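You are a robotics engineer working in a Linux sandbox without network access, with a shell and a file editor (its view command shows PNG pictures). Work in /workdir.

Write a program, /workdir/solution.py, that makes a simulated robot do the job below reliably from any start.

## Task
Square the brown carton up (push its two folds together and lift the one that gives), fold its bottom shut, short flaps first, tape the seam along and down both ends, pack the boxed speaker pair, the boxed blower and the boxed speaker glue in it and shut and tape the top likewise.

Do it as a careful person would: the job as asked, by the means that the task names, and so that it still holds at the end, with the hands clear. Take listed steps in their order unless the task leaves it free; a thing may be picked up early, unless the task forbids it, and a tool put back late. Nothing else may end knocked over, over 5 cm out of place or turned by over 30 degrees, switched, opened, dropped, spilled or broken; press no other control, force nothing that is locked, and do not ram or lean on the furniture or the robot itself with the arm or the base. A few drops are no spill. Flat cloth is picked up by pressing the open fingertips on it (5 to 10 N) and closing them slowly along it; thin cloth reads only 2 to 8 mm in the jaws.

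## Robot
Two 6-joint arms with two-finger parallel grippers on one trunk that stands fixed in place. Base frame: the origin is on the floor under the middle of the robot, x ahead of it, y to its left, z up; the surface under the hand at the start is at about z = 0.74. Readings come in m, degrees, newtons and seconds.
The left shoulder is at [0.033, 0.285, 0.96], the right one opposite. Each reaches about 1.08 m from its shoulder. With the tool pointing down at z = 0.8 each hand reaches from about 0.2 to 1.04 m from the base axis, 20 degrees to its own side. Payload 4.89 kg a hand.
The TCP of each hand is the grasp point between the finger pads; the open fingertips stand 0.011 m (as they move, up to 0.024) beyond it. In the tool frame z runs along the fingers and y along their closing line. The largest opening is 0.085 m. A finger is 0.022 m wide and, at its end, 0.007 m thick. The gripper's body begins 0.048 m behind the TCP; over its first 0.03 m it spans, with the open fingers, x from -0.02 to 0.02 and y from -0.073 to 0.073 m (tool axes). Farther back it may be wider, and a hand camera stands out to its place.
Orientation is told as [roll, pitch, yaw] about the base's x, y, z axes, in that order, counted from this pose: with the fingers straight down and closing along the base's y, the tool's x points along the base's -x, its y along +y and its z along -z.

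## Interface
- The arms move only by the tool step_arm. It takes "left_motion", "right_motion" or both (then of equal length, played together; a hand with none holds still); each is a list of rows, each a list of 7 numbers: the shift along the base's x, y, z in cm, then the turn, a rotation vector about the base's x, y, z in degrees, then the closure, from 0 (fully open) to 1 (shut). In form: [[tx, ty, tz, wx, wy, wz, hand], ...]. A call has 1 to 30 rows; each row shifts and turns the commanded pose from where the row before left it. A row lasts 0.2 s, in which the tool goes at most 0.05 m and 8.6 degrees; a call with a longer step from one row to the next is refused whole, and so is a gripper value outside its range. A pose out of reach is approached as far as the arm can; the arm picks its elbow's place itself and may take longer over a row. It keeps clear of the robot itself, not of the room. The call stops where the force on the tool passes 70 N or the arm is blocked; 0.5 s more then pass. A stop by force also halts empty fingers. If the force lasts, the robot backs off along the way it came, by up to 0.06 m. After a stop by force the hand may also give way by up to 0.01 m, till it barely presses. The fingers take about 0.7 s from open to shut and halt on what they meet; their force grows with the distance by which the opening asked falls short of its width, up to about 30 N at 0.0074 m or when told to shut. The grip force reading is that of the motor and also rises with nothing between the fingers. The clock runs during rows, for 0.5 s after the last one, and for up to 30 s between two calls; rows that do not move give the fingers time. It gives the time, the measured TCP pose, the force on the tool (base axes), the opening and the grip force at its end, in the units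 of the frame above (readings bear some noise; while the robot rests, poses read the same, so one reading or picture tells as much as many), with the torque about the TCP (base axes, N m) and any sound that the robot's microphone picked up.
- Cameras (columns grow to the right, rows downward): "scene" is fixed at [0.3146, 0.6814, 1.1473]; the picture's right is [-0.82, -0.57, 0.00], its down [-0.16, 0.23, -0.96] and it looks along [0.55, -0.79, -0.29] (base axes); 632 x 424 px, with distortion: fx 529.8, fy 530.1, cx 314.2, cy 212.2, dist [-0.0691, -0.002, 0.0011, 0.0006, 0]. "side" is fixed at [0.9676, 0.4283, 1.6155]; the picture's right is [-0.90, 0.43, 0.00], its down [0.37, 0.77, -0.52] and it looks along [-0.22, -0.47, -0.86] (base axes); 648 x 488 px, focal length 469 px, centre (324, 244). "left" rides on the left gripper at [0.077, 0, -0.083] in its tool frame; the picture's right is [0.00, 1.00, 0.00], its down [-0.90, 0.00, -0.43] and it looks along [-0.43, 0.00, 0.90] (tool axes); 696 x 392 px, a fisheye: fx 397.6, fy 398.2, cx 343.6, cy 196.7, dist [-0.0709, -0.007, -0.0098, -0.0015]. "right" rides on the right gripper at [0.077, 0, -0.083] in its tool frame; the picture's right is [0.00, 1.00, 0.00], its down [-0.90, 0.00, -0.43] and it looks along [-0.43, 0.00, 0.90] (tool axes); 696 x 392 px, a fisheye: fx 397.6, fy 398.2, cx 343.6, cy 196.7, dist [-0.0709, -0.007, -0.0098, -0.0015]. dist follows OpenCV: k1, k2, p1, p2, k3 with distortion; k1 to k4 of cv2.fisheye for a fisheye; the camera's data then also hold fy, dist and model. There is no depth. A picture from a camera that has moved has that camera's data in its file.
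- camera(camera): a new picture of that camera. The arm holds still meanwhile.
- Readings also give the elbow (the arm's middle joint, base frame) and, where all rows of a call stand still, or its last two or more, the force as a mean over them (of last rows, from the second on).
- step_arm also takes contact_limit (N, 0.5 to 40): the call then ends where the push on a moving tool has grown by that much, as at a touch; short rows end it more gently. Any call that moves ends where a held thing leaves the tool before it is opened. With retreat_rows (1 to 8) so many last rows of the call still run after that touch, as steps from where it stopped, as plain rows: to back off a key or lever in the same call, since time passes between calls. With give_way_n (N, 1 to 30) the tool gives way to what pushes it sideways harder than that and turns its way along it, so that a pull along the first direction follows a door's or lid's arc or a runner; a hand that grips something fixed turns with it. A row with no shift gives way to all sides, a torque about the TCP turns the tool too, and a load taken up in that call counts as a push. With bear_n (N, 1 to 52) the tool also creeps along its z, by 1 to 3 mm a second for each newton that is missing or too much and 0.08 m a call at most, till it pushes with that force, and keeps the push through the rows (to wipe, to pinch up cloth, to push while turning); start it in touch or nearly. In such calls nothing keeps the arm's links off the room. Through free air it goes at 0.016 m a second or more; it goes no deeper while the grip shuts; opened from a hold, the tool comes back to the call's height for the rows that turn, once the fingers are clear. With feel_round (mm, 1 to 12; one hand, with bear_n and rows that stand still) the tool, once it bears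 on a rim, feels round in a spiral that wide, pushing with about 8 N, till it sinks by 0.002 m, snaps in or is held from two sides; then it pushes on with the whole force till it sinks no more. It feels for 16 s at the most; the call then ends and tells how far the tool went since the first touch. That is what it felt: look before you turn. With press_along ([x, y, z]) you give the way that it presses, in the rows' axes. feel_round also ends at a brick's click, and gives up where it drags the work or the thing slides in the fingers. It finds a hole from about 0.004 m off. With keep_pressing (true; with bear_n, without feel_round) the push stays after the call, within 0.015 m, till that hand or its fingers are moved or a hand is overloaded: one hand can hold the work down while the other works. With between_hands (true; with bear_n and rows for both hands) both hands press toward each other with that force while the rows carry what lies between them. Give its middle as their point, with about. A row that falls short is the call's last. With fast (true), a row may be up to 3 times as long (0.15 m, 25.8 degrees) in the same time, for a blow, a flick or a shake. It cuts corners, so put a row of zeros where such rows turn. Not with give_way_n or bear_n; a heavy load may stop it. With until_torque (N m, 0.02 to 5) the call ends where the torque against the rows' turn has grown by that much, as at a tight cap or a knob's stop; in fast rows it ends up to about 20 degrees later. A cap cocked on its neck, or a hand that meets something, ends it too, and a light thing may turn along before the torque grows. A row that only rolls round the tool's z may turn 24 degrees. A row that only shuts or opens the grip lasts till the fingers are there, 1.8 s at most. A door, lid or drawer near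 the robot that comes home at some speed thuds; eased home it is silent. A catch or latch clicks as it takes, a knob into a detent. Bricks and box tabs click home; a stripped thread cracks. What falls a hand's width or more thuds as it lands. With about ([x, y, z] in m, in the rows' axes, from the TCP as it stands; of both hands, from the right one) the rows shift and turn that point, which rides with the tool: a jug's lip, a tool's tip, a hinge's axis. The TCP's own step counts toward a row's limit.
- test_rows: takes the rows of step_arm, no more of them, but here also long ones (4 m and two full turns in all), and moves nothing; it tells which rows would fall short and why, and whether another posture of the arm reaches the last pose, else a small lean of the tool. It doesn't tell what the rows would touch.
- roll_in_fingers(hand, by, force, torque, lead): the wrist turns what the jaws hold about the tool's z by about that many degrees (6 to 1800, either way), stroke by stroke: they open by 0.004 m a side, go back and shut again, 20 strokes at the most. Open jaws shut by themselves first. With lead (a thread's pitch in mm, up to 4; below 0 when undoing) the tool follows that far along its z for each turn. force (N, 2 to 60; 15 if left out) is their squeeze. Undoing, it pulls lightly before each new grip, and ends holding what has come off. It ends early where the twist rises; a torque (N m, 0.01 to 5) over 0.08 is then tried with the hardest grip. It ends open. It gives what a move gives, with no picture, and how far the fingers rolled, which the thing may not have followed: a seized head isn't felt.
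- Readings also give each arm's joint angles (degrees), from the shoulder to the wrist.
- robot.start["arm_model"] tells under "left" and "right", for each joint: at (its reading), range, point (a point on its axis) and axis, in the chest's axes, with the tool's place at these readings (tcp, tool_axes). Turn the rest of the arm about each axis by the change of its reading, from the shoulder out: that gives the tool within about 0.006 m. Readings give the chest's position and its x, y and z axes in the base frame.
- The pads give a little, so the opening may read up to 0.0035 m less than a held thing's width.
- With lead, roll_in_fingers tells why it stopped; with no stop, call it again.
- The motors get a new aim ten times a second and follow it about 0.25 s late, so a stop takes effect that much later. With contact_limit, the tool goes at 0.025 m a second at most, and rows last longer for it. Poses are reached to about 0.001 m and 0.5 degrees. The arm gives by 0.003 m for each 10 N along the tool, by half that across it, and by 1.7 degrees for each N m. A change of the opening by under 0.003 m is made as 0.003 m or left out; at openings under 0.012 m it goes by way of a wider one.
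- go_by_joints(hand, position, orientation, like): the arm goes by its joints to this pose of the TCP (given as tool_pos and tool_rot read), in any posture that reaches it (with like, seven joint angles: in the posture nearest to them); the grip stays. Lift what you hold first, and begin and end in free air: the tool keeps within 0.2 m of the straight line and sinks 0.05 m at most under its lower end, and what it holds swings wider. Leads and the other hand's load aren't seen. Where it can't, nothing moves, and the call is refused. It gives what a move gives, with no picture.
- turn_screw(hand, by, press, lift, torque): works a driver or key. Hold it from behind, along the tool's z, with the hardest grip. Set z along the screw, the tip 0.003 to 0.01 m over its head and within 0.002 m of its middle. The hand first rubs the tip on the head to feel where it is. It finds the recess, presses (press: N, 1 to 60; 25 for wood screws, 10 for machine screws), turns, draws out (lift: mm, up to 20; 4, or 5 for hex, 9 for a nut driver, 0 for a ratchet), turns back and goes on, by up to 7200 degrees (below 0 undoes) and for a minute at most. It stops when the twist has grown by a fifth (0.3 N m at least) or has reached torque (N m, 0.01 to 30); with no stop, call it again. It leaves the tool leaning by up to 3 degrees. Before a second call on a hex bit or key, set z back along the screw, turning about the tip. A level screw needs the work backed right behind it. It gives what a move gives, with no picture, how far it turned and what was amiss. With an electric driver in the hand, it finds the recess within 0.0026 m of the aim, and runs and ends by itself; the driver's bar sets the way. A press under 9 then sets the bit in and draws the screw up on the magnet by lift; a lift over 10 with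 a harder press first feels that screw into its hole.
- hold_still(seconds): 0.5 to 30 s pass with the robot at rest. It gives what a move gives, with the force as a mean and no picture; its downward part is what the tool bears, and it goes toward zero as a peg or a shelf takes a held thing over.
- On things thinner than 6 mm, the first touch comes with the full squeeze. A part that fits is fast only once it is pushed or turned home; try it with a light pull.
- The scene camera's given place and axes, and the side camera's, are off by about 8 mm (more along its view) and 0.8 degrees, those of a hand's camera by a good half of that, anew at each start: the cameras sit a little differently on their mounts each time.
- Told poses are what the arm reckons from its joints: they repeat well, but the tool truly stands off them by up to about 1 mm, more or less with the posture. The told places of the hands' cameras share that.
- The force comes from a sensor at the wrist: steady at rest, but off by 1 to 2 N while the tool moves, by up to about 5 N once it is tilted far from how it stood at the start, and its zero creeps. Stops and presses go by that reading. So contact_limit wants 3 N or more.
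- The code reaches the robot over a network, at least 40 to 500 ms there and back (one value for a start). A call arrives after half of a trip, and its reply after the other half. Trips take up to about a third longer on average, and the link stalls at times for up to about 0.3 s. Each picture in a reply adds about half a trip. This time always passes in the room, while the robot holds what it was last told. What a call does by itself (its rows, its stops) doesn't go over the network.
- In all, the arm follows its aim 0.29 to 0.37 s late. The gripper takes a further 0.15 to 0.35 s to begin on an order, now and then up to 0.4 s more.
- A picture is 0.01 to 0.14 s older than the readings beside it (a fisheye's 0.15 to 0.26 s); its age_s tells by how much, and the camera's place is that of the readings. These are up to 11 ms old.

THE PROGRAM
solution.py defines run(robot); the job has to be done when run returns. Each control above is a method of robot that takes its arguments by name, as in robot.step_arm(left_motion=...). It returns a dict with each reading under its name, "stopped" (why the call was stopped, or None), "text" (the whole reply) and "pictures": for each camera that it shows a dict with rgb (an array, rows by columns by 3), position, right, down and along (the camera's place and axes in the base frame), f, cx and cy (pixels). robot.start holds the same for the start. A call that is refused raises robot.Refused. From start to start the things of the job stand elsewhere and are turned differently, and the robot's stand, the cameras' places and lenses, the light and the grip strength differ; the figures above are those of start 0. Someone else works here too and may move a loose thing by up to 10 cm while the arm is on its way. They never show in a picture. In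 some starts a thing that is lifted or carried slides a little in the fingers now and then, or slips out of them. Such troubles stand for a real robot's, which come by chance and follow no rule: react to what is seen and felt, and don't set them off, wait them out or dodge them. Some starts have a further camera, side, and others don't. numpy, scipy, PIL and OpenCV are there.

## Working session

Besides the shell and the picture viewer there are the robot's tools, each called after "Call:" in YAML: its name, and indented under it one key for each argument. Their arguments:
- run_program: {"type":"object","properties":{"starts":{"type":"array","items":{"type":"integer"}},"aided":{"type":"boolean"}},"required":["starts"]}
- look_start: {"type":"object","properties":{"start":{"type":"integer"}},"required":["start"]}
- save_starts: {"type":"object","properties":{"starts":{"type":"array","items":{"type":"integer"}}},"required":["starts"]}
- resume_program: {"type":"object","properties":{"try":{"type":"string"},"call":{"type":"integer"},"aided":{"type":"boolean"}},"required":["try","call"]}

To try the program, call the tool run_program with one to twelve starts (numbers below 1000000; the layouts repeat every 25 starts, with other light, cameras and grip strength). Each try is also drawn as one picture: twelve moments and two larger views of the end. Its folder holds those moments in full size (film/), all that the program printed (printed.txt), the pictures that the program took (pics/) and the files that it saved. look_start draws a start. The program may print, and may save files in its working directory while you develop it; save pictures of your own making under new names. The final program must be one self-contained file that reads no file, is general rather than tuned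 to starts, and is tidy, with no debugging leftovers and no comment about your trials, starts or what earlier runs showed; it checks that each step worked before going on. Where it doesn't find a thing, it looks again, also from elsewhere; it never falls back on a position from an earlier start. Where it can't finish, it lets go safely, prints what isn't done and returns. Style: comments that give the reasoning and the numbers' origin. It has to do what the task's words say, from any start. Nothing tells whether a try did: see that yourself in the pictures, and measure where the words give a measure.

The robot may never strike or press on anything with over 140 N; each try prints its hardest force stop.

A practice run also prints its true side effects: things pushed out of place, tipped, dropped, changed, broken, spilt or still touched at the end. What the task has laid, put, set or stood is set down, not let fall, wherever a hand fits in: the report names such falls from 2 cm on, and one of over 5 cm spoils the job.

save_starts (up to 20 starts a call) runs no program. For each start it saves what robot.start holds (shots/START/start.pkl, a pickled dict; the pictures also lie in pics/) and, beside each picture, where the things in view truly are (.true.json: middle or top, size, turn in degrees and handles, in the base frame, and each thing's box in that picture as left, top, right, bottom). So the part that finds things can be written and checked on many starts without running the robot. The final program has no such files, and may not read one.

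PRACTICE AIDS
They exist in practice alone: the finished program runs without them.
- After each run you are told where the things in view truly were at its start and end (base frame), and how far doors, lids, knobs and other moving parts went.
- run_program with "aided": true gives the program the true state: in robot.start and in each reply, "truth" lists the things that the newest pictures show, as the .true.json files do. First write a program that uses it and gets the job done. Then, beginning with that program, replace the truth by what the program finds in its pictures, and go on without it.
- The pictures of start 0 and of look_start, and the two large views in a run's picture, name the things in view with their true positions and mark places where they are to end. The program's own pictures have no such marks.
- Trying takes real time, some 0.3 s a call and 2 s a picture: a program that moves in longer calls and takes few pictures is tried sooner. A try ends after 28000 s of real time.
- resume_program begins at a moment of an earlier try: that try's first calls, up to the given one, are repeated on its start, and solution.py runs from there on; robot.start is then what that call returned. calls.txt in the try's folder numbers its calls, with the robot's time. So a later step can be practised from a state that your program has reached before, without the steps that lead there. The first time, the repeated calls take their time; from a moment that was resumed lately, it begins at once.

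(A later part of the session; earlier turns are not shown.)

```bash
cd /workdir; cat src/d_see.py; cat src/e_eyes.py
```

```text
# ---------------------------------------------------------------------------------------------
# Seeing. Things are told by colour and placed by fitting their outlines to the hands' pictures.
# ---------------------------------------------------------------------------------------------

# A hand camera's place in the tool frame, and its right, down and along axes there.
CAMERA_AT = vec(0.077, 0, -0.083)
CAMERA_AXES = Rotation.from_matrix(np.column_stack([Y, (-0.903, 0, -0.43), (-0.43, 0, 0.903)])).as_matrix()

# Colours are told by tint: log(red / blue) and log(red / green), less the table's. Shade and the
# camera's colour cast drop out of that. Tape has the card's hue, only stronger.
TINTS = {'card': vec(0.33, 0.15), 'tape': vec(0.8, 0.36), 'handle': vec(1.1, 1.1), 'floor': vec(-0.18, -0.06),
         'speaker pair': vec(-0.79, -0.34), 'blower': vec(1.0, 0.48), 'speaker glue': vec(-0.27, -0.52)}


class Camera:
    """What is learnt about a hand camera: the table's tint in it, and how it truly sits on its mount."""

    def __init__(self):
        self.table_tint = np.zeros(2)
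        self.fault = np.zeros(6)  # shift (m) and turn (degrees), in its own axes

    def learn_tint(self, pictures):
        """The table is the brighter half of what lies where the robot works."""
        points = grid(np.arange(0.68, 1, 0.005), np.arange(-0.6, 0.3, 0.005), TABLE)
        tints = np.vstack([p.sample(p.raw_tint, p.pixels(points)) for p in pictures])
        brightness = np.vstack([p.sample(p.brightness, p.pixels(points)) for p in pictures])
        shown = np.isfinite(tints[..., 0])
        self.table_tint = np.median(tints[shown & (brightness > np.median(brightness[shown]))], axis=0)


class Picture:
    def __init__(self, data, camera):
        self.camera = camera
        self.origin = vec(*data['position'])
        self.axes = Rotation.from_matrix(np.column_stack([data[k] for k in ('right', 'down', 'along')])).as_matrix()
        self.focal, self.centre, self.dist = vec(data['f'], data['fy']), vec(data['cx'], data['cy']), data['dist']
        light = np.log(cv2.GaussianBlur(data['rgb'].astype(np.float32), (0, 0), 0.8) + 4)
        self.brightness = light[..., 1]
        self.raw_tint = light[..., :1] - light[..., :0:-1]
        self.raw_tint[self.hidden()] = np.nan
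        self.likenesses = {}

    def hidden(self):
        """Where the hand's own open fingers are, and the lens's dark corners."""
        rows, columns = np.indices(self.brightness.shape)
        mask = (np.hypot(columns - self.centre[0], rows - self.centre[1]) > 0.94 * self.focal[0]).astype(np.uint8)
        for side in (1, -1):
            for corner, size in (((-0.013, 0.039, -0.04), (0.026, 0.024, 0.053)),
                                 ((-0.02, 0.025, -0.06), (0.04, 0.053, 0.04))):
                seen = (block(vec(*corner), *np.diag(size)) * vec(1, side, 1) - CAMERA_AT) @ CAMERA_AXES
                cv2.fillConvexPoly(mask, cv2.convexHull(self.project(seen).round().astype(np.int32)), 1)
        return mask > 0

    def hide(self, thing):
        """Leave out what a thing covers, so that its colours are not taken for another's."""
        self.raw_tint[cv2.dilate(self.outline(thing.solids())[0], np.ones((9, 9))) > 0] = np.nan
        self.likenesses = {}

    def project(self, seen):
        """Pixels of points given in the camera's axes, by OpenCV's fisheye model."""
        radius = np.hypot(seen[..., 0], seen[..., 1]) + 1e-12
        angle = np.arctan2(radius, seen[..., 2])
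        bent = angle * np.polyval([*self.dist[::-1], 1], np.minimum(angle ** 2, 1.6))
        return seen[..., :2] * (bent / radius)[..., None] * self.focal + self.centre

    def pixels(self, points, fault=None):
        fault = self.camera.fault if fault is None else fault
        return self.project(((points - self.origin) @ self.axes - fault[:3]) @ rotation(fault[3:]))

    def likeness(self, colours):
        """For each pixel, from -1 to 1, whether it has one of the colours; not a number if hidden."""
        if colours not in self.likenesses:
            tint, maps = self.raw_tint - self.camera.table_tint, []
            for colour in colours:
                pure = TINTS[colour] / (TINTS[colour] @ TINTS[colour])
                strength, off_hue = tint @ pure, np.abs(tint @ vec(-pure[1], pure[0]))
                maps.append(np.clip(np.minimum(4 * (strength - 0.55), 10 * (0.15 + 0.15 * strength - off_hue)), -1, 1))
            self.likenesses[colours] = np.max(maps, axis=0).astype(np.float32)
        return self.likenesses[colours]

    @staticmethod
    def sample(image, pixels):
        """An image's values at a table of pixels."""
        return cv2.remap(image, pixels.astype(np.float32), None, cv2.INTER_LINEAR, borderValue=(np.nan,) * 3)

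    def outline(self, solids):
        """The solids' contours: the mask that they cover, and points along them about 5 pixels apart.

        A point is given as two vertices and the share of the way between them.
        """
        vertices = np.vstack(solids)
        rays, pixels = vertices - self.origin, self.pixels(vertices)
        ahead = unit(rays.mean(0))
        right = unit(np.cross(self.axes[:, 1], ahead))
        flat = rays @ np.column_stack([right, np.cross(ahead, right)]) / np.maximum(rays @ ahead, 0.01)[:, None]
        cover, contours, first = np.zeros(self.brightness.shape, np.float32), [], 0
        for solid in solids:
            hull = first + cv2.convexHull(flat[first:first + len(solid)].astype(np.float32), returnPoints=False)[:, 0]
            following = np.roll(hull, -1)
            counts = 1 + (norm(pixels[following] - pixels[hull]) / 5).astype(int)
            shares = np.concatenate([np.arange(count) / count for count in counts])
            contours.append((hull.repeat(counts), following.repeat(counts), shares[:, None]))
            polygon = self.pixels(points_of(vertices, contours[-1]))
            cv2.fillPoly(cover, [(8 * polygon).round().astype(np.int32)], 1, shift=3)
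            first += len(solid)
        return cover, [np.concatenate(part) for part in zip(*contours)]

    def find_edges(self, thing, solids, reach):
        """Seek the edge of a thing's colours up to reach pixels to either side of its solids' silhouette.

        Gives the silhouette's points that are in view, their outward normals, and how far out the
        edge lies from each (not a number where there is none).
        """
        vertices, (cover, (i, j, share)) = np.vstack(solids), self.outline(solids)
        pixels = self.pixels(points_of(vertices, (i, j, share)))
        normals = (self.pixels(points_of(vertices, (i, j, share + 0.01))) - pixels)[:, ::-1] * (1, -1)
        normals /= norm(normals)[:, None] + 1e-12

        def across(image, offsets):
            return self.sample(image, pixels[:, None] + normals[:, None] * np.reshape(offsets, (-1, 1)))

        offsets = np.arange(-reach, reach + 0.1, 0.5)
        likeness = self.likeness(thing.colours)
        step = across(likeness, offsets - 2.5) - across(likeness, offsets + 2.5)
        sharpness = norm(across(self.raw_tint, offsets - 1) - across(self.raw_tint, offsets + 1))
        merit = np.nan_to_num((step > 1) * sharpness) * np.exp(-(offsets / reach) ** 2 / 2)
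        found = np.where(merit.max(1) > 0, offsets[merit.argmax(1)], np.nan)
        free = (across(cover, (-3, 2.5, 5)).round() == (1, 0, 0)).all(1) & np.isfinite(step[:, len(offsets) // 2])
        free &= np.minimum(vertices[i, 2], vertices[j, 2]) > thing.dull_below
        return (i[free], j[free], share[free]), normals[free], found[free]


def points_of(vertices, contour):
    i, j, share = contour
    return blend(vertices[i], vertices[j], share)


def overlap(pictures, thing):
    """How many more pixels of its colours than of others a thing covers."""
    solids = thing.solids()
    return sum(np.nansum(picture.outline(solids)[0] * picture.likeness(thing.colours)) for picture in pictures)


def grid(xs, ys, z):
    return np.stack(np.meshgrid(xs, ys, [z], indexing='ij'), -1)[:, :, 0]


def inner_points(solids):
    """Points spread through solids, most of them just inside their edges."""
    points = np.vstack([blend((solid[:, None] + solid).reshape(-1, 3) / 2, solid.mean(0), 0.08)
                        for solid in (s[::1 if len(s) == 8 else 5] for s in solids)])
    cell = np.ptp(points, axis=0).max() / 12
    return points[np.unique((points / cell).round(), axis=0, return_index=True)[1]]


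def fill(pictures, points, colours):
    """For each row of points, how well they fall on the colours in the pictures (at best 1)."""
    return np.mean([np.nan_to_num(picture.sample(picture.likeness(colours), picture.pixels(points))).mean(1)
                    for picture in pictures], axis=0)


def search(pictures, things):
    """Of the things, put anywhere on the table, the eight at most that cover their colours best."""
    spots = grid(np.arange(0.4, 1.35, 0.012), np.arange(-0.9, 0.7, 0.012), 0).reshape(-1, 3)
    found = []
    for thing in things:
        points, entries, middles = inner_points(thing._replace(place=ORIGIN).solids()), [], []
        for heading in thing.place.heading + np.arange(-thing.period / 2, thing.period / 2, 10):
            turned = points @ rot(Z, heading).T
            rough = fill(pictures, spots[:, None] + turned[::len(points) // 5], thing.colours)
            likely = spots[np.argsort(-rough)[:100]]
            entries += [(score, Place(*spot[:2], heading), spot + turned.mean(0))
                        for score, spot in zip(fill(pictures, likely[:, None] + turned, thing.colours), likely)]
        for score, place, middle in sorted(entries, key=lambda entry: -entry[0]):
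            if score > 0 and len(middles) < 4 and all(norm(middle - other) > 0.04 for other in middles):
                middles.append(middle)
                found.append((score, thing._replace(place=place)))
    return [thing for _, thing in sorted(found, key=lambda entry: -entry[0])[:8]]


class Fit(namedtuple('Fit', 'thing match points')):
    """points: how many of the outline's lie on an edge; match: their share of those in view."""

    @property
    def sound(self):
        return self.match >= self.thing.least_match and self.points >= 16


def fit(pictures, thing, cameras=()):
    """Adjust a thing until its silhouette lies on the edges in the pictures.

    The faults of the given cameras are adjusted along with it. So is one common swell of the
    outline, as blur moves an edge about half a pixel toward its darker side.
    """
    values, spreads = thing.unknowns()
    count = len(values)
    expected = np.concatenate([values, np.zeros(6 * len(cameras)), [-0.5]])
    spreads = np.concatenate([spreads, ([0.004] * 3 + [0.45] * 3) * len(cameras), [0.4]])
    guess = np.concatenate([values, *[camera.fault for camera in cameras], expected[-1:]])
    for reach in (16, 12, 8, 6, 4, 3, 3):
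        solids = thing.adjusted(guess[:count]).solids()
        vertices = np.vstack(solids)
        nudged = [np.vstack(thing.adjusted(guess[:count] + nudge).solids())
                  for nudge in 0.01 * np.diag(spreads[:count])]
        slopes, misses = [], []
        for picture in pictures:
            contour, normals, found = picture.find_edges(thing, solids, reach)
            points = points_of(vertices, contour)
            pixels = picture.pixels(points)
            moved = [picture.pixels(points_of(other, contour)) for other in nudged]
            for camera in cameras:
                moved += [picture.pixels(points, camera.fault + nudge) if camera is picture.camera else pixels
                          for nudge in 0.01 * np.diag(spreads[count:count + 6])]
            moved.append(pixels + 0.01 * spreads[-1] * normals)
            slopes.append(100 * ((np.array(moved) - pixels) * normals).sum(-1).T)
            misses.append(found - guess[-1])
        slopes, misses = np.vstack(slopes), np.nan_to_num(np.concatenate(misses), nan=99)
        change = np.zeros(len(guess))
        for _ in range(4):
            # Tukey's weights. Neighbouring points err alike, so each counts for a quarter.
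            weights = np.maximum(0, 1 - ((misses - slopes @ change) / reach) ** 2) ** 2 / 4
            change = np.linalg.solve(slopes.T * weights @ slopes + np.eye(len(guess)),
                                     slopes.T @ (weights * misses) + (expected - guess) / spreads)
        guess = guess + change * spreads
        for camera, fault in zip(cameras, guess[count:-1].reshape(-1, 6)):
            camera.fault = fault
    on_edge = np.abs(misses - slopes @ change) < 2
    return Fit(thing.adjusted(guess[:count]), on_edge.sum() / max(1, len(on_edge)), on_edge.sum())


def settle(pictures, thing):
    """Fit a thing, and go on to a variant of it for as long as one covers its colours clearly better."""
    best = fit(pictures, thing)
    for _ in range(4):
        variant = max(best.thing.variants(), key=lambda other: overlap(pictures, other), default=None)
        if not variant or overlap(pictures, variant) < overlap(pictures, best.thing) + 200:
            break
        best = fit(pictures, variant)
    return best


def recognise(pictures, guesses):
    """What fits best of the guesses, or else of their like anywhere on the table. None if nothing does."""
    def rounds():
        yield guesses
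        for things in (guesses, *guesses[0].fallen()):
            yield search(pictures, things)

    for candidates in rounds():
        fits = [settle(pictures, candidate) for candidate in candidates]
        # Of two that fit alike, the earlier is the likelier.
        ranked = [(f.match - 0.02 * rank, f.thing) for rank, f in enumerate(fits) if f.sound]
        if ranked:
            return max(ranked, key=lambda entry: entry[0])[1]
    return None


class Table(namedtuple('Table', 'angle near left')):
    """The table's near and left edges, in axes turned by angle."""

    def margin(self, points):
        """How far points lie inside both edges."""
        along, across = np.moveaxis(points @ rot(Z, self.angle)[:2, :2], -1, 0)
        return np.minimum(along - self.near, self.left - across)


def find_table(pictures):
    """The corner of the plan view that takes in the most table and the least floor."""
    steps, floor = np.arange(-1.3, 1.3, 0.01), TINTS['floor']
    best = (-np.inf, None)
    for angle in range(-60, 61, 2):
        points = grid(steps[110:], steps, TABLE) @ rot(Z, angle).T
        tints = np.array([p.sample(p.raw_tint, p.pixels(points)) - p.camera.table_tint for p in pictures])
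        # What has a strong colour may lie on the table or beyond it, and counts for neither.
        votes = np.where(norm(tints) < 0.3, np.clip(2 - 4 * tints @ floor / (floor @ floor), -1, 1), 0)
        worked_on = (np.abs(points[..., :2] - (0.7, 0.05)) < (0.35, 0.65)).all(-1)
        sums = (np.sign(votes.sum(0)) * worked_on)[::-1].cumsum(0)[::-1].cumsum(1)
        i, j = np.unravel_index(sums.argmax(), sums.shape)
        best = max(best, (sums[i, j], Table(angle, steps[110 + i], steps[j])))
    return best[1]


def view(eye, target, spin=0):
    """The open hand's pose that has its camera at eye and looking at target, the fingers beyond it."""
    along = unit(target - eye)
    right = unit(np.cross(Z, along))
    R = np.column_stack([right, np.cross(along, right), along]) @ rot(Z, spin) @ CAMERA_AXES.T
    return Pose(eye - R @ CAMERA_AT, R, WIDE)


class Eyes:
    """Looks with the cameras of the hands, which can be brought close and calibrated."""

    def __init__(self, arms):
        self.arms = arms
        self.cameras = {hand: Camera() for hand in HANDS}
        self.scenery = {}  # the carton and the gun as last seen

    def shoot(self, **poses):
        """Bring the hands to poses and take a picture with each that is empty."""
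        self.arms.move(exact=False, **poses)
        self.arms.rest()
        return [Picture(self.arms.robot.camera(camera=hand)['pictures'][hand], self.cameras[hand])
                for hand in poses if hand not in self.arms.holding]

    def free(self, **poses):
        return {hand: pose for hand, pose in poses.items() if hand not in self.arms.holding}

    def overview(self, lean=0):
        """Pictures of the whole table. The second pair shows what the fingers hide in the first."""
        return (self.shoot(**self.free(left=aloft(0.6, 0.22, 1.1, 0, lean), right=aloft(0.6, -0.42, 1.1, 0, lean)))
                + self.shoot(**self.free(left=aloft(0.76, 0.2, 1.08, -50, lean),
                                         right=aloft(0.74, -0.52, 1.08, 60, lean))))

    def close_up(self, thing):
        """Pictures from about 0.4 m: of the carton with both hands, of the rest with the hand that takes it."""
        target = middle_of(thing)
        if isinstance(thing, Carton):
            Q = rot(Z, 0 if thing.stance == 'lying' else -22)
            return self.shoot(**self.free(left=view(target + Q @ vec(-0.2, 0.25, 0.35), target),
                                          right=view(target + Q @ vec(-0.15, -0.26, 0.35), target)))
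        hand = 'right' if isinstance(thing, Gun) else 'left'
        return self.shoot(**{hand: view(target - 0.15 * outward(hand, target) + 0.33 * Z, target)})

    def pick_out(self, pictures, guesses):
        # The tape and card in shade have the colour of the blower's box.
        found = recognise(pictures, guesses, self.scenery.values() if guesses[0].name == 'blower' else ())
        if isinstance(found, (Carton, Gun)):
            self.scenery[found.name] = found
        return found

    def find(self, *guesses):
        """A thing as seen from close by. If it is not as guessed, the whole table is searched."""
        aim, leans = guesses[0].place != ORIGIN and guesses[0], itertools.cycle((20, 0))
        for _ in range(7):
            found = self.pick_out(self.close_up(aim) if aim else self.overview(next(leans)), guesses)
            if found and aim and norm(middle_of(found) - middle_of(aim)) < 0.04:
                return found
            aim, guesses = found, (found, *guesses) if found else guesses
        raise Lost(f'the {guesses[0].name} is not to be seen')

    def survey(self):
        """The table, the flat carton, the gun and the boxes."""
        for lean in (0, 20, 0):
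            pictures = self.overview(lean)
            for camera in self.cameras.values():
                camera.learn_tint([picture for picture in pictures if picture.camera is camera])
            candidates = search(pictures, Carton('lying', ORIGIN, FLAT))
            if candidates:
                carton = fit(pictures, candidates[0]).thing
                pictures += self.circle(carton)
                carton, match, _ = fit(pictures, carton, self.cameras.values())
                if match > 0.85:
                    break
        else:
            raise Lost('the flat carton is not to be seen')
        table, self.scenery[carton.name] = find_table(pictures), carton
        gun, *boxes = [self.pick_out(pictures, [thing]) or self.find(thing)
                       for thing in (Gun(ORIGIN), *(Box(name, ORIGIN) for name in BOXES))]
        return table, carton, gun, boxes

    def circle(self, carton):
        """The flat carton from several sides and at several spins, which shows how the cameras sit."""
        target = middle_of(carton)

        def of(offset, spin=0):
            return view(target + offset, target, spin)

        return (self.shoot(left=of(vec(-0.1, 0.12, 0.38)), right=aloft(0.6, -0.62, 1.08))
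                + self.shoot(left=of(vec(-0.2, 0.05, 0.33), 60))
                + self.shoot(left=aloft(0.62, 0.25, 1.08), right=of(vec(-0.12, -0.05, 0.38)))
                + self.shoot(right=of(vec(-0.05, -0.2, 0.33), 70)))

    def grip(self, hand, thing, grip, pictures):
        """How a hand truly holds a thing, by the other hand's pictures. None if it is not there."""
        held = settle(pictures, Held(thing, self.arms.measured(hand), grip))
        return held.thing.grip if held.sound else None

    def gun_grip(self, gun, grip):
        """Show the gun to the left hand, from the side on which its slipping is plainest."""
        shown = Pose(vec(0.66, -0.4, 1.02), rot(Y, -30) @ DOWN)
        target = shown.p + 0.08 * X
        for offset in (vec(-0.04, 0.36, 0.12), vec(0.02, 0.34, 0.2)):
            seen = self.grip('right', gun, grip, self.shoot(left=view(target + offset, target), right=shown))
            if seen:
                break
        self.arms.move(left=aloft(0.66, 0.15, 1.15, -60))
        return seen

    def box_grip(self, box, grip):
        """Look from the right at the box that the left hand holds over the carton."""
        target = self.arms.aim['left'].p
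        for offset in (vec(-0.17, -0.27, 0.17), vec(-0.08, -0.3, 0.22)):
            seen = self.grip('left', box, grip, self.shoot(right=view(target + offset, target)))
            if seen:
                return seen
        return None

    def is_inside(self, carton, box):
        """Whether half of the box's smallest face shows its colour inside the open carton."""
        picture, = self.shoot(left=view(carton.at(-0.05, 0, 0.24), carton.at(0.02, 0, -0.07)))
        cells = carton.place.put([grid(np.arange(-0.11, 0.11, 0.004), np.arange(-0.075, 0.075, 0.004), 0.04)])[0]
        area = 0.004 ** 2 * (picture.sample(picture.likeness(box.colours), picture.pixels(cells)) > 0).sum()
        return area > box.size[1] * box.size[2] / 2

    def bare_parts(self, carton):
        """Where the seam or an end of the shut carton shows no tape."""
        pictures = self.shoot(left=view(carton.at(-0.27, 0.1, 0.24), carton.at(-0.02, 0, 0)),
                              right=view(carton.at(0.25, -0.22, 0.12), carton.at(END, 0, -0.02)))
        self.arms.move(right=aloft(*carton.at(0, -0.28, 0.2)))

        def taped(picture, xs, zs):
            """Shade strengthens the card's tint too, so the middle is compared with the card beside it."""
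            spots = np.array([[carton.at(x, y, z) for x in xs for z in zs] for y in (-0.008, 0.008, -0.05, 0.05)])
            tint = picture.sample(picture.raw_tint, picture.pixels(spots)).sum(-1)
            return np.mean(tint[:2] > np.nanmedian(tint[2:]) + 0.15) > 0.85

        down = np.linspace(-0.01, -0.036, 14)
        parts = {'the seam': taped(pictures[0], np.linspace(-0.1, 0.1, 41), [0.002]),
                 'the near end': taped(pictures[0], [-END - 0.002], down),
                 'the far end': taped(pictures[1], [END + 0.002], down)}
        return [name for name in parts if not parts[name]]
```

```bash
cd /workdir; cat src/f_fold.py; cat src/g_tools.py
```

```text
# ---------------------------------------------------------------------------------------------
# Handling the carton
# ---------------------------------------------------------------------------------------------

def fold_finger(place, hand, y, z, lean=0):
    """A shut hand beside the lying carton, with the edge of its tips at y and its camera outward."""
    s = SIDE[hand]
    return tips(place.at(0, y, z), place.Q @ rot(X, -s * lean) @ rot(Z, -90 * s) @ DOWN, 0.0, -0.011)


def open_up(arms, place, goal):
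    """Push the flat carton's folds together, bring it to goal, and lift the right fold."""
    flat = LENGTH + WIDTH

    def fingers(place, gap, z=0.001):
        return {'left': fold_finger(place, 'left', gap, z), 'right': fold_finger(place, 'right', -flat - gap, z)}

    arms.both(fingers(place, 0.009, 0.12), fingers(place, 0.009, 0.05))
    zero = arms.force('left') - arms.force('right')
    arms.both(fingers(place, 0.009), step=0.005, contact_limit=6)
    if max(arms.aim[hand].p[2] - fingers(place, 0)[hand].p[2] for hand in HANDS) > 0.003:
        raise Trouble('a finger came down on something beside the folds')
    arms.both(fingers(place, 0.002), step=0.003)
    gap = arms.squeeze(lambda gap: fingers(place, gap), 0.002, place.Q @ Y, 12, zero)
    arms.both(*[fingers(place.toward(goal, k), gap, 0.002) for k in np.linspace(0, 1, 9)],
              fingers(goal, gap), step=0.012, turn=3)
    # Friction at the fingertip has to raise the fold, so the push must be firm.
    arms.squeeze(lambda gap: fingers(goal, gap), gap, goal.Q @ Y, 42, zero)
    arms.shift('right', 0.02 * Z, step=0.002)

    def under_fold(angle):
        """The right finger against the rising fold, 6 mm above its tip and 2 mm into it."""
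        return fold_finger(goal, 'right', -LENGTH - WIDTH * cos(angle) - BOARD * sin(angle) + 0.002,
                           BOARD + WIDTH * sin(angle) - BOARD * cos(angle) - 0.006)

    arms.move(fold_finger(goal, 'left', -0.002, 0.001)._replace(rows=4), under_fold(18)._replace(rows=4))
    arms.move(right=[under_fold(angle) for angle in range(25, 61, 7)], step=0.01)
    arms.move(left=fold_finger(goal, 'left', -0.005, 0.014, 35), step=0.01, turn=4)
    # Card springs back by about half, so 100 degrees leave it standing at about 50.
    arms.move(right=[under_fold(angle) for angle in (*range(65, 101, 5), *range(90, 39, -10))], step=0.01)
    arms.move(Pose(arms.aim['left'].p + goal.Q @ vec(0, 0.04, 0.06)),
              Pose(arms.aim['right'].p + goal.Q @ vec(0, -0.06, 0.08)), step=0.02)


def overbend(arms, carton, furthest):
    """Push the lying carton past square, so that it springs back to square.

    The right hand takes the upper right edge between its tips, which also keeps the carton down.
    """
    place, width = carton.place, 0.03

    def cradle(angle, depth=0.0):
        R = rot(X, min(50, 90 - angle / 2)) @ DOWN
        downward, normal = -R[:, 1], vec(0, -sin(angle), -cos(angle))
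        # One tip lies on the top wall; slide it along until the other lies on the side wall.
        along = (BOARD - width * (downward @ normal) - BOARD * normal[2]) / normal[1]
        upper = vec(0, -LENGTH - WIDTH * cos(angle) + along, 2 * BOARD + WIDTH * sin(angle))
        return tips(place.at(*(upper + downward * width / 2 + R[:, 2] * depth)), place.Q @ R, width)

    now = carton.corner
    stop = fold_finger(place, 'left', 0.002 - 0.01 / math.tan(math.radians(now)), 0.016, 35)
    arms.move([fold_finger(place, 'left', 0.06, 0.14, 35), fold_finger(place, 'left', 0.02, 0.04, 35), stop],
              [raised(cradle(now, -0.09), 0.05), cradle(now, -0.07), cradle(now, -0.02)], step=0.025)
    arms.move(right=cradle(now), step=0.005)
    arms.move(right=[cradle(angle) for angle in np.linspace(now, 95, 8)] + [cradle(102, 0.002)], step=0.01)
    arms.shift('left', place.Q @ vec(0, 0.13, 0.1), step=0.02)
    arms.move(right=[cradle(angle, 0.002) for angle in np.linspace(102, furthest, 5)], step=0.006)
    arms.move(right=[cradle(angle, 0.001) for angle in np.linspace(furthest, 90, 6)]
              + [cradle(85, -0.003), cradle(80, -0.003), cradle(75, -0.05)], step=0.01)


def quarter_turn(arms, carton, goal, goal_height, clear):
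    """Take the carton between both hands and tip it a quarter turn away from the robot.

    Its middle goes to goal by way of the height clear. Each hand touches with both tips, 60 mm
    apart, which keeps it from swinging.
    """
    start, start_height, half = carton.place, carton.waist, FLANK + BOARD / 2
    if carton.stance == 'lying':
        start = Place(*start.at(0, -LENGTH / 2 - WIDTH / 2 * cos(carton.corner), 0)[:2], start.heading)
        half = END + BOARD / 2

    def finger(hand, pitch, place, z, gap):
        R = place.Q @ rot(Y, -pitch) @ rot(X, -40 * SIDE[hand]) @ rot(Z, -90 * SIDE[hand]) @ DOWN
        return tips(place.at(0, SIDE[hand] * (half + gap), z), R, 0.06, -0.011)

    # The further a hand leans back at first, the less it has to reach beyond the carton in the end.
    pitches = {hand: next((pitch for pitch in range(60, 86, 5)
                           if span(hand, finger(hand, pitch - 90, goal, goal_height, 0)) < STRETCH - 0.005), None)
               for hand in HANDS}
    if None in pitches.values():
        raise Lost('the table is too far off to turn the carton on it')

    def hands(place, z, share, gap):
        return {hand: finger(hand, pitches[hand] - 90 * share, place, z, gap) for hand in HANDS}

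    arms.both(hands(start, start_height + 0.12, 0, 0.06), hands(start, start_height, 0, 0.025))
    zero = arms.force('left') - arms.force('right')
    arms.both(hands(start, start_height, 0, 0.001), step=0.005)
    # 9 N carry its 1 N with much to spare and do not bend the walls.
    gap = arms.squeeze(lambda gap: hands(start, start_height, 0, gap), 0.001, start.Q @ Y, 9, zero)
    arms.both(hands(start, clear, 0, gap), step=0.02)
    arms.both(*[hands(start.toward(goal, k), clear, k, gap) for k in np.linspace(0, 1, 16)])
    arms.both(hands(goal, goal_height + 0.01, 1, gap), step=0.015)
    arms.both(hands(goal, goal_height - 0.002, 1, gap), step=0.004)
    arms.both(hands(goal, goal_height - 0.002, 1, 0.012), step=0.005)
    arms.both(hands(goal, goal_height + 0.03, 0.8, 0.035), hands(goal, goal_height + 0.12, 0.3, 0.07))


def swivel(arms, carton, goal):
    """Pinch both raised short flaps and set the carton down at goal. This keeps it square."""
    def hands(share, z, width, rows=1):
        now = carton._replace(place=carton.place.toward(goal, share))
        poses = {}
        for hand, s in SIDE.items():
            R = now.Q @ rot(X, 0 if s > 0 else 15) @ rot(Z, 90) @ DOWN
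            poses[hand] = tips(now.at(-s * END, 0, z), R, 0.03)._replace(width=width, rows=rows)
        return poses

    arms.both(hands(0, 0.115, 0.04), hands(0, 0.095, 0.04))
    if arms.both(hands(0, 0.04, 0.04), step=0.005, contact_limit=6):
        raise Trouble('a finger came down on a flap')
    arms.both(hands(0, 0.04, 0.0, 6))
    if not all(0.0005 < arms.opening(hand) < 0.008 for hand in HANDS):
        raise Trouble('a short flap is not between the fingers')
    arms.both(*[hands(k, 0.044, 0.0) for k in np.linspace(0, 1, 15)], hands(1, 0.04, 0.0))
    arms.both(hands(1, 0.04, 0.03, 4), hands(1, 0.105, 0.03), step=0.02)


def bend_short_flaps(arms, carton):
    """Fold both short flaps in at once, so that the pushes cancel and the light carton stays put."""
    def hands(angle, gap=0.0, up=0.0):
        poses = {}
        for hand, s in SIDE.items():
            # Leaning apart keeps the wrists clear of each other.
            ahead = -10 if s > 0 else 10 * min(1, angle / 60)
            R = carton.Q @ rot(X, -15 * s) @ rot(Y, ahead) @ rot(Z, 90 * s) @ DOWN
            off = BOARD / 2 + gap + 0.007 * cos(angle) + 0.004 * sin(angle)
            x, z = END - 0.052 * sin(angle) + off * cos(angle), 0.052 * cos(angle) + off * sin(angle)
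            poses[hand] = tips(carton.at(-s * x, -s * 0.009, z - TUCK + up), R, 0.0)
        return poses

    arms.both(hands(0, 0.015, 0.06))
    if arms.both(hands(0, 0.015), step=0.005, contact_limit=6):
        raise Trouble('a finger came down on a flap')
    arms.both(*[hands(angle) for angle in range(0, 101, 10)], step=0.008)
    arms.both(hands(90), hands(75), hands(60), hands(45), hands(45, up=0.07), step=0.015)


def crease_near_flap(arms, carton):
    """Pinch the near flap flat against its wall. Only from that far does it spring back to level."""
    R = carton.Q @ rot(Z, 90) @ DOWN

    def astride(width, z, outside=0.005, rows=1):
        return tips(carton.at(-END - BOARD / 2 - outside + width / 2, 0, z), R, width)._replace(rows=rows)

    arms.move(left=[astride(0.048, 0.11), astride(0.048, 0.06)])
    if arms.move(left=astride(0.048, -0.032), step=0.005, contact_limit=12):
        raise Trouble('a finger came down on the rim')
    arms.move(left=[astride(0.03, -0.032, 0, 4), astride(0.01, -0.032, 0, 8)])
    arms.move(left=astride(0.058, -0.032, rows=5))
    arms.move(left=astride(0.058, 0.1), step=0.02)


def fold_long_flaps(arms, carton):
    """Hold the far flap down and fold the long flaps over it, the left one first.

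    The hand that is not folding presses on the carton, which would otherwise slide away.
    """
    Q = carton.Q

    def on_far_flap(z, width=0.036):
        """One tip on the far rim and the other, a little lower, on the flap."""
        return tips(carton.at(END - 0.023, -0.022, z - TUCK), Q @ rot(X, 5) @ rot(Y, -3) @ rot(Z, 90) @ DOWN, width)

    def on_long_flap(hand, angle, gap=0.0, up=0.0):
        s = SIDE[hand]
        R = Q @ rot(Y, -20 if s > 0 else 0) @ rot(X, -s * (30 if s > 0 else 35)) @ DOWN
        off = BOARD / 2 + gap + 0.006 * cos(angle) + 0.004 * sin(angle)
        y, z = FLANK - 0.056 * sin(angle) + off * cos(angle), 0.056 * cos(angle) + off * sin(angle)
        return tips(carton.at(0.04, s * y, z + up), R, 0.0)

    def fold(hand):
        arms.one(hand, on_long_flap(hand, 0, 0.03, 0.06), on_long_flap(hand, 0, 0.012), step=0.025)
        zero = arms.force(hand)
        if arms.one(hand, *[on_long_flap(hand, angle) for angle in range(0, 86, 5)], step=0.005, contact_limit=12):
            raise Trouble(f'the {hand} flap is caught on a short flap')
        return zero

    arms.move(right=[on_far_flap(0.11), on_far_flap(0.07)])
    zero = arms.force('right')
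    arms.move(right=on_far_flap(0.004), step=0.008)
    arms.press('right', -Z, 18, zero)
    arms.press('left', -Z, 15, fold('left'))
    arms.move(right=[on_far_flap(0.01, 0.04), on_far_flap(0.11, 0.04)], step=0.015)
    arms.press('right', -Z, 10, fold('right'))
    arms.both(*[{hand: on_long_flap(hand, angle, up=up) for hand in HANDS}
                for angle, up in ((80, 0), (65, 0), (50, 0), (35, 0), (35, 0.06))], step=0.012)


# ---------------------------------------------------------------------------------------------
# Handling the boxes
# ---------------------------------------------------------------------------------------------

def slide(arms, hand, top, offsets, facing=None):
    """Press a fingertip on top of a thing and draw it over the table.

    The tip holds better (friction about 0.5) than the table (0.3), and the hand can lean far
    out, so this also fetches what cannot be gripped from above. facing: something tall to lean
    away from.
    """
    heading = bearing(outward(hand, top) if facing is None else facing - top)
    for lean in range(15 if facing is None else 25, 61, 5):
        # Leaning far, the camera goes on the upper side to stay clear of the table.
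        spin = 0 if lean <= 30 else 160 * SIDE[hand]
        R = rot(Z, heading) @ rot(Y, -lean) @ DOWN @ rot(Z, spin)
        pose = tips(top, R, 0.0, 0.011 * cos(spin))
        if span(hand, raised(pose, 0.03)) < STRETCH - 0.005:
            break
    arms.alone(hand, raised(pose, 0.15 if facing is None else 0.2))
    arms.one(hand, raised(pose, 0.025))
    if not arms.one(hand, raised(pose, -0.007), step=0.004, contact_limit=4):
        raise Trouble('the thing to slide is not under the finger')
    for offset in offsets:
        if norm(offset) > 0.001:
            arms.shift(hand, offset, step=0.012, bear_n=7, press_along=[0, 0, -1])
    arms.shift(hand, 0.02 * Z, step=0.01)
    arms.shift(hand, 0.12 * Z)


# How each box is packed: the place of its middle along the carton, what it lies on (height over
# the table), how far from its middle it is gripped, and how far the hand leans back. The open
# hand only fits on the carton's centre line, so the small boxes go on the long one; all keep to
# the far part, where the near flap does not sweep when it is creased. Offsets and leans keep the
# camera off the near flap and the hand's back off the far one.
Berth = namedtuple('Berth', 'x floor offset lean')
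BERTHS = {'speaker pair': Berth(0.019, 0.007, 0.0, 0),
          'blower': Berth(0.004, 0.037, 0.012, 0),
          'speaker glue': Berth(0.074, 0.037, 0.0, 15)}


def box_grip(box):
    """The left hand's grip on a box, with its tips 9 mm over the box's underside."""
    berth = BERTHS[box.name]
    tip = vec(berth.offset, 0, 0.009 + 0.011 * sin(berth.lean))
    return Grip(*tips(tip, rot(Y, -berth.lean) @ DOWN, box.size[1]).p, berth.lean)


def pick_box(arms, box):
    width = box.size[1]
    grip = box_grip(box).on(box.place)._replace(width=width + 0.018)
    arms.alone('left', raised(grip, 0.15), raised(grip, 0.04))
    if arms.move(left=grip, step=0.005, contact_limit=5):
        raise Trouble(f'a finger came down on something at the {box.name}')
    arms.set_opening('left', 0.0)
    if abs(arms.opening('left') - width + 0.001) > 0.004:
        raise Trouble(f'the {box.name} is not between the fingers')
    arms.holding['left'] = grip._replace(width=None)
    arms.shift('left', 0.05 * Z, step=0.02)


def carry(arms, hand, pose):
    """Rise to the height of a pose before going over to it, and only then come down."""
    here = arms.aim[hand].p
    high = max(here[2], pose.p[2])
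    arms.one(hand, Pose(vec(*here[:2], high)), pose._replace(p=vec(*pose.p[:2], high)), pose)


def set_down(arms, hand, pose, below, highest=np.inf):
    """Lower what a hand holds until it rests, at most below under pose, and let go of it."""
    arms.one(hand, raised(pose, -below), step=0.005, contact_limit=5)
    if arms.aim[hand].p[2] - pose.p[2] > highest:
        raise Trouble('what was being set down met something on the way')
    del arms.holding[hand]
    arms.set_opening(hand, arms.opening(hand) + 0.012)
    arms.shift(hand, -0.04 * arms.aim[hand].R[:, 2], step=0.01)


def put_back(arms, hand, pose):
    """Lay what a hand holds on the table."""
    carry(arms, hand, raised(pose, 0.17))
    arms.one(hand, raised(pose, 0.04), step=0.03)
    set_down(arms, hand, pose, 0.012)
    arms.shift(hand, 0.14 * Z)


# ---------------------------------------------------------------------------------------------
# Handling the tape gun
# ---------------------------------------------------------------------------------------------

# The gun's weight turns it nose down between the pads until the handle's end rests against the
# palm, at a lean of about 35 degrees. Taken like that from the first, it has nowhere to sag to.
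GUN_GRIP = Grip(-0.054, HANDLE[1], HANDLE[2] - 0.001, 33)


def take_gun(arms, gun):
    grip = GUN_GRIP.on(gun.place)._replace(width=0.048)
    over = grip._replace(p=grip.p - 0.05 * grip.R[:, 2])
    arms.move(right=[raised(over, 0.12), over])
    if arms.move(right=grip, step=0.005, contact_limit=6):
        raise Trouble('a finger came down on the gun')
    arms.set_opening('right', 0.0)
    if not 0.017 < arms.opening('right') < 0.027:
        raise Trouble("the gun's handle is not between the fingers")
    arms.holding['right'] = grip._replace(width=None)
    arms.shift('right', 0.03 * Z, step=0.005)
    arms.shift('right', 0.17 * Z, step=0.02)


def tape_seam(arms, carton, grip):
    """Roll tape up the far end, along the seam and down the near end, and cut it there.

    The left hand holds the flaps shut and the carton still: first across the seam at the near
    end, then, once the tape holds the flaps, beside the roller's way. Tape takes about 4 N to
    stick, and the gun turns in the fingers from about 11 N on, so the roller bears with 7.
    """
    Q, tail = carton.Q, -0.044

    def across_seam(z):
        return tips(carton.at(-0.055, 0, z), Q @ rot(Y, -25) @ DOWN, 0.08, 0.011)

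    def beside_seam(y, z):
        return tips(carton.at(0, y, z), Q @ rot(X, -45) @ rot(Z, 90) @ DOWN, 0.08, -0.011)

    def hold_down(*poses):
        arms.move(left=list(poses[:-1]))
        zero = arms.force('left')
        arms.move(left=poses[-1], step=0.008)
        arms.press('left', -Z, 22, zero)

    def gun_at(x, z, tilt, y=0.0):
        """The roller at a point and across the seam, the nose down and swung outward by tilt."""
        axes = Q @ rot(Y, -tilt) @ np.column_stack([-Z, X, -Y])
        return Pose(carton.at(x, y, z) + axes @ (grip[:3] - ROLLER), axes @ grip.on(ORIGIN).R)

    def roll(x, z, tilt, way=None, stiffness=None, force=7):
        """Roll to a point, then bear along way. Gives how much further that took the roller."""
        arms.move(right=gun_at(x, z, tilt), step=0.005, turn=4)
        return 0.0 if way is None else arms.press('right', Q @ way, force, weight, stiffness)

    hold_down(across_seam(0.12), across_seam(0.075), across_seam(0.004))
    arms.move(right=[gun_at(0.15, 0.0, -5, -0.16), gun_at(0.15, -0.03, -5), gun_at(0.145, tail, -5)])
    arms.rest()
    weight = arms.force('right')

    x = END + ROLLER_RADIUS - 0.003
    for z in np.linspace(tail, -0.003, 4):
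        x -= roll(x, z, -5, -X, 800)
    # The grip has given by some millimetres, so the way round the edge counts from the wall as felt.
    roll(x, 0.007, -5)
    z = 0.012
    roll(x - 0.006, z, -5)
    for x in (x - 0.018, 0.05, 0.01):
        z -= roll(x, z, -5, -Z, 3000)

    arms.move(left=across_seam(0.012)._replace(width=WIDE), step=0.005)
    arms.shift('left', 0.03 * Z)
    hold_down(Pose(arms.aim['left'].p + Q @ vec(0, 0.16, 0.02)), beside_seam(0.12, 0.05),
              beside_seam(0.055, 0.015), beside_seam(0.055, 0.003))

    # Tilted by 70 degrees the roll clears the rim while the roller goes down the near end, and
    # the wall's push has little leverage to prise the fingers apart.
    for x, tilt in ((-0.02, 20), (-0.05, 45), (-0.075, 62), (-END + 0.008, 70)):
        z -= roll(x, z, tilt, -Z, 3000)
    x = -END - BOARD / 2 - ROLLER_RADIUS
    roll(x + 0.006, z - 0.001, 70)
    roll(x - 0.001, z - 0.006, 70)
    roll(x - 0.004, -0.004, 70)
    arms.rest()
    weight, arms.heard = arms.force('right'), ''  # the sensor's zero has changed with the tilt
    # The grip gives, so the tail is measured by ear: the roll rips for every 2 cm, and three rips
    # take it halfway down the wall. Further down it would run onto the other seam's tail.
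    for z in (-0.008, -0.018, *np.arange(-0.026, -0.048, -0.004)):
        x += roll(x, z, 70, X, 1200, 6.5)
        if z < -0.02 and arms.heard.count('rip') >= 3:
            break

    # Tilting back brings the blade onto the tape.
    arms.heard = ''
    for tilt in range(40, 9, -3):
        roll(x - 0.005, z, tilt)
        if 'snap' in arms.heard:
            break
    arms.move(right=gun_at(x - 0.04, z, 45), step=0.01)
    arms.move(left=beside_seam(0.055, 0.015)._replace(width=WIDE), step=0.005)
    arms.move(left=beside_seam(0.17, 0.12))
    arms.move(right=[gun_at(-0.15, 0.05, 45, -0.03), gun_at(0.05, 0.05, 10, -0.22)])
    if 'snap' not in arms.heard:
        raise Trouble('the tape was not heard to part')
```

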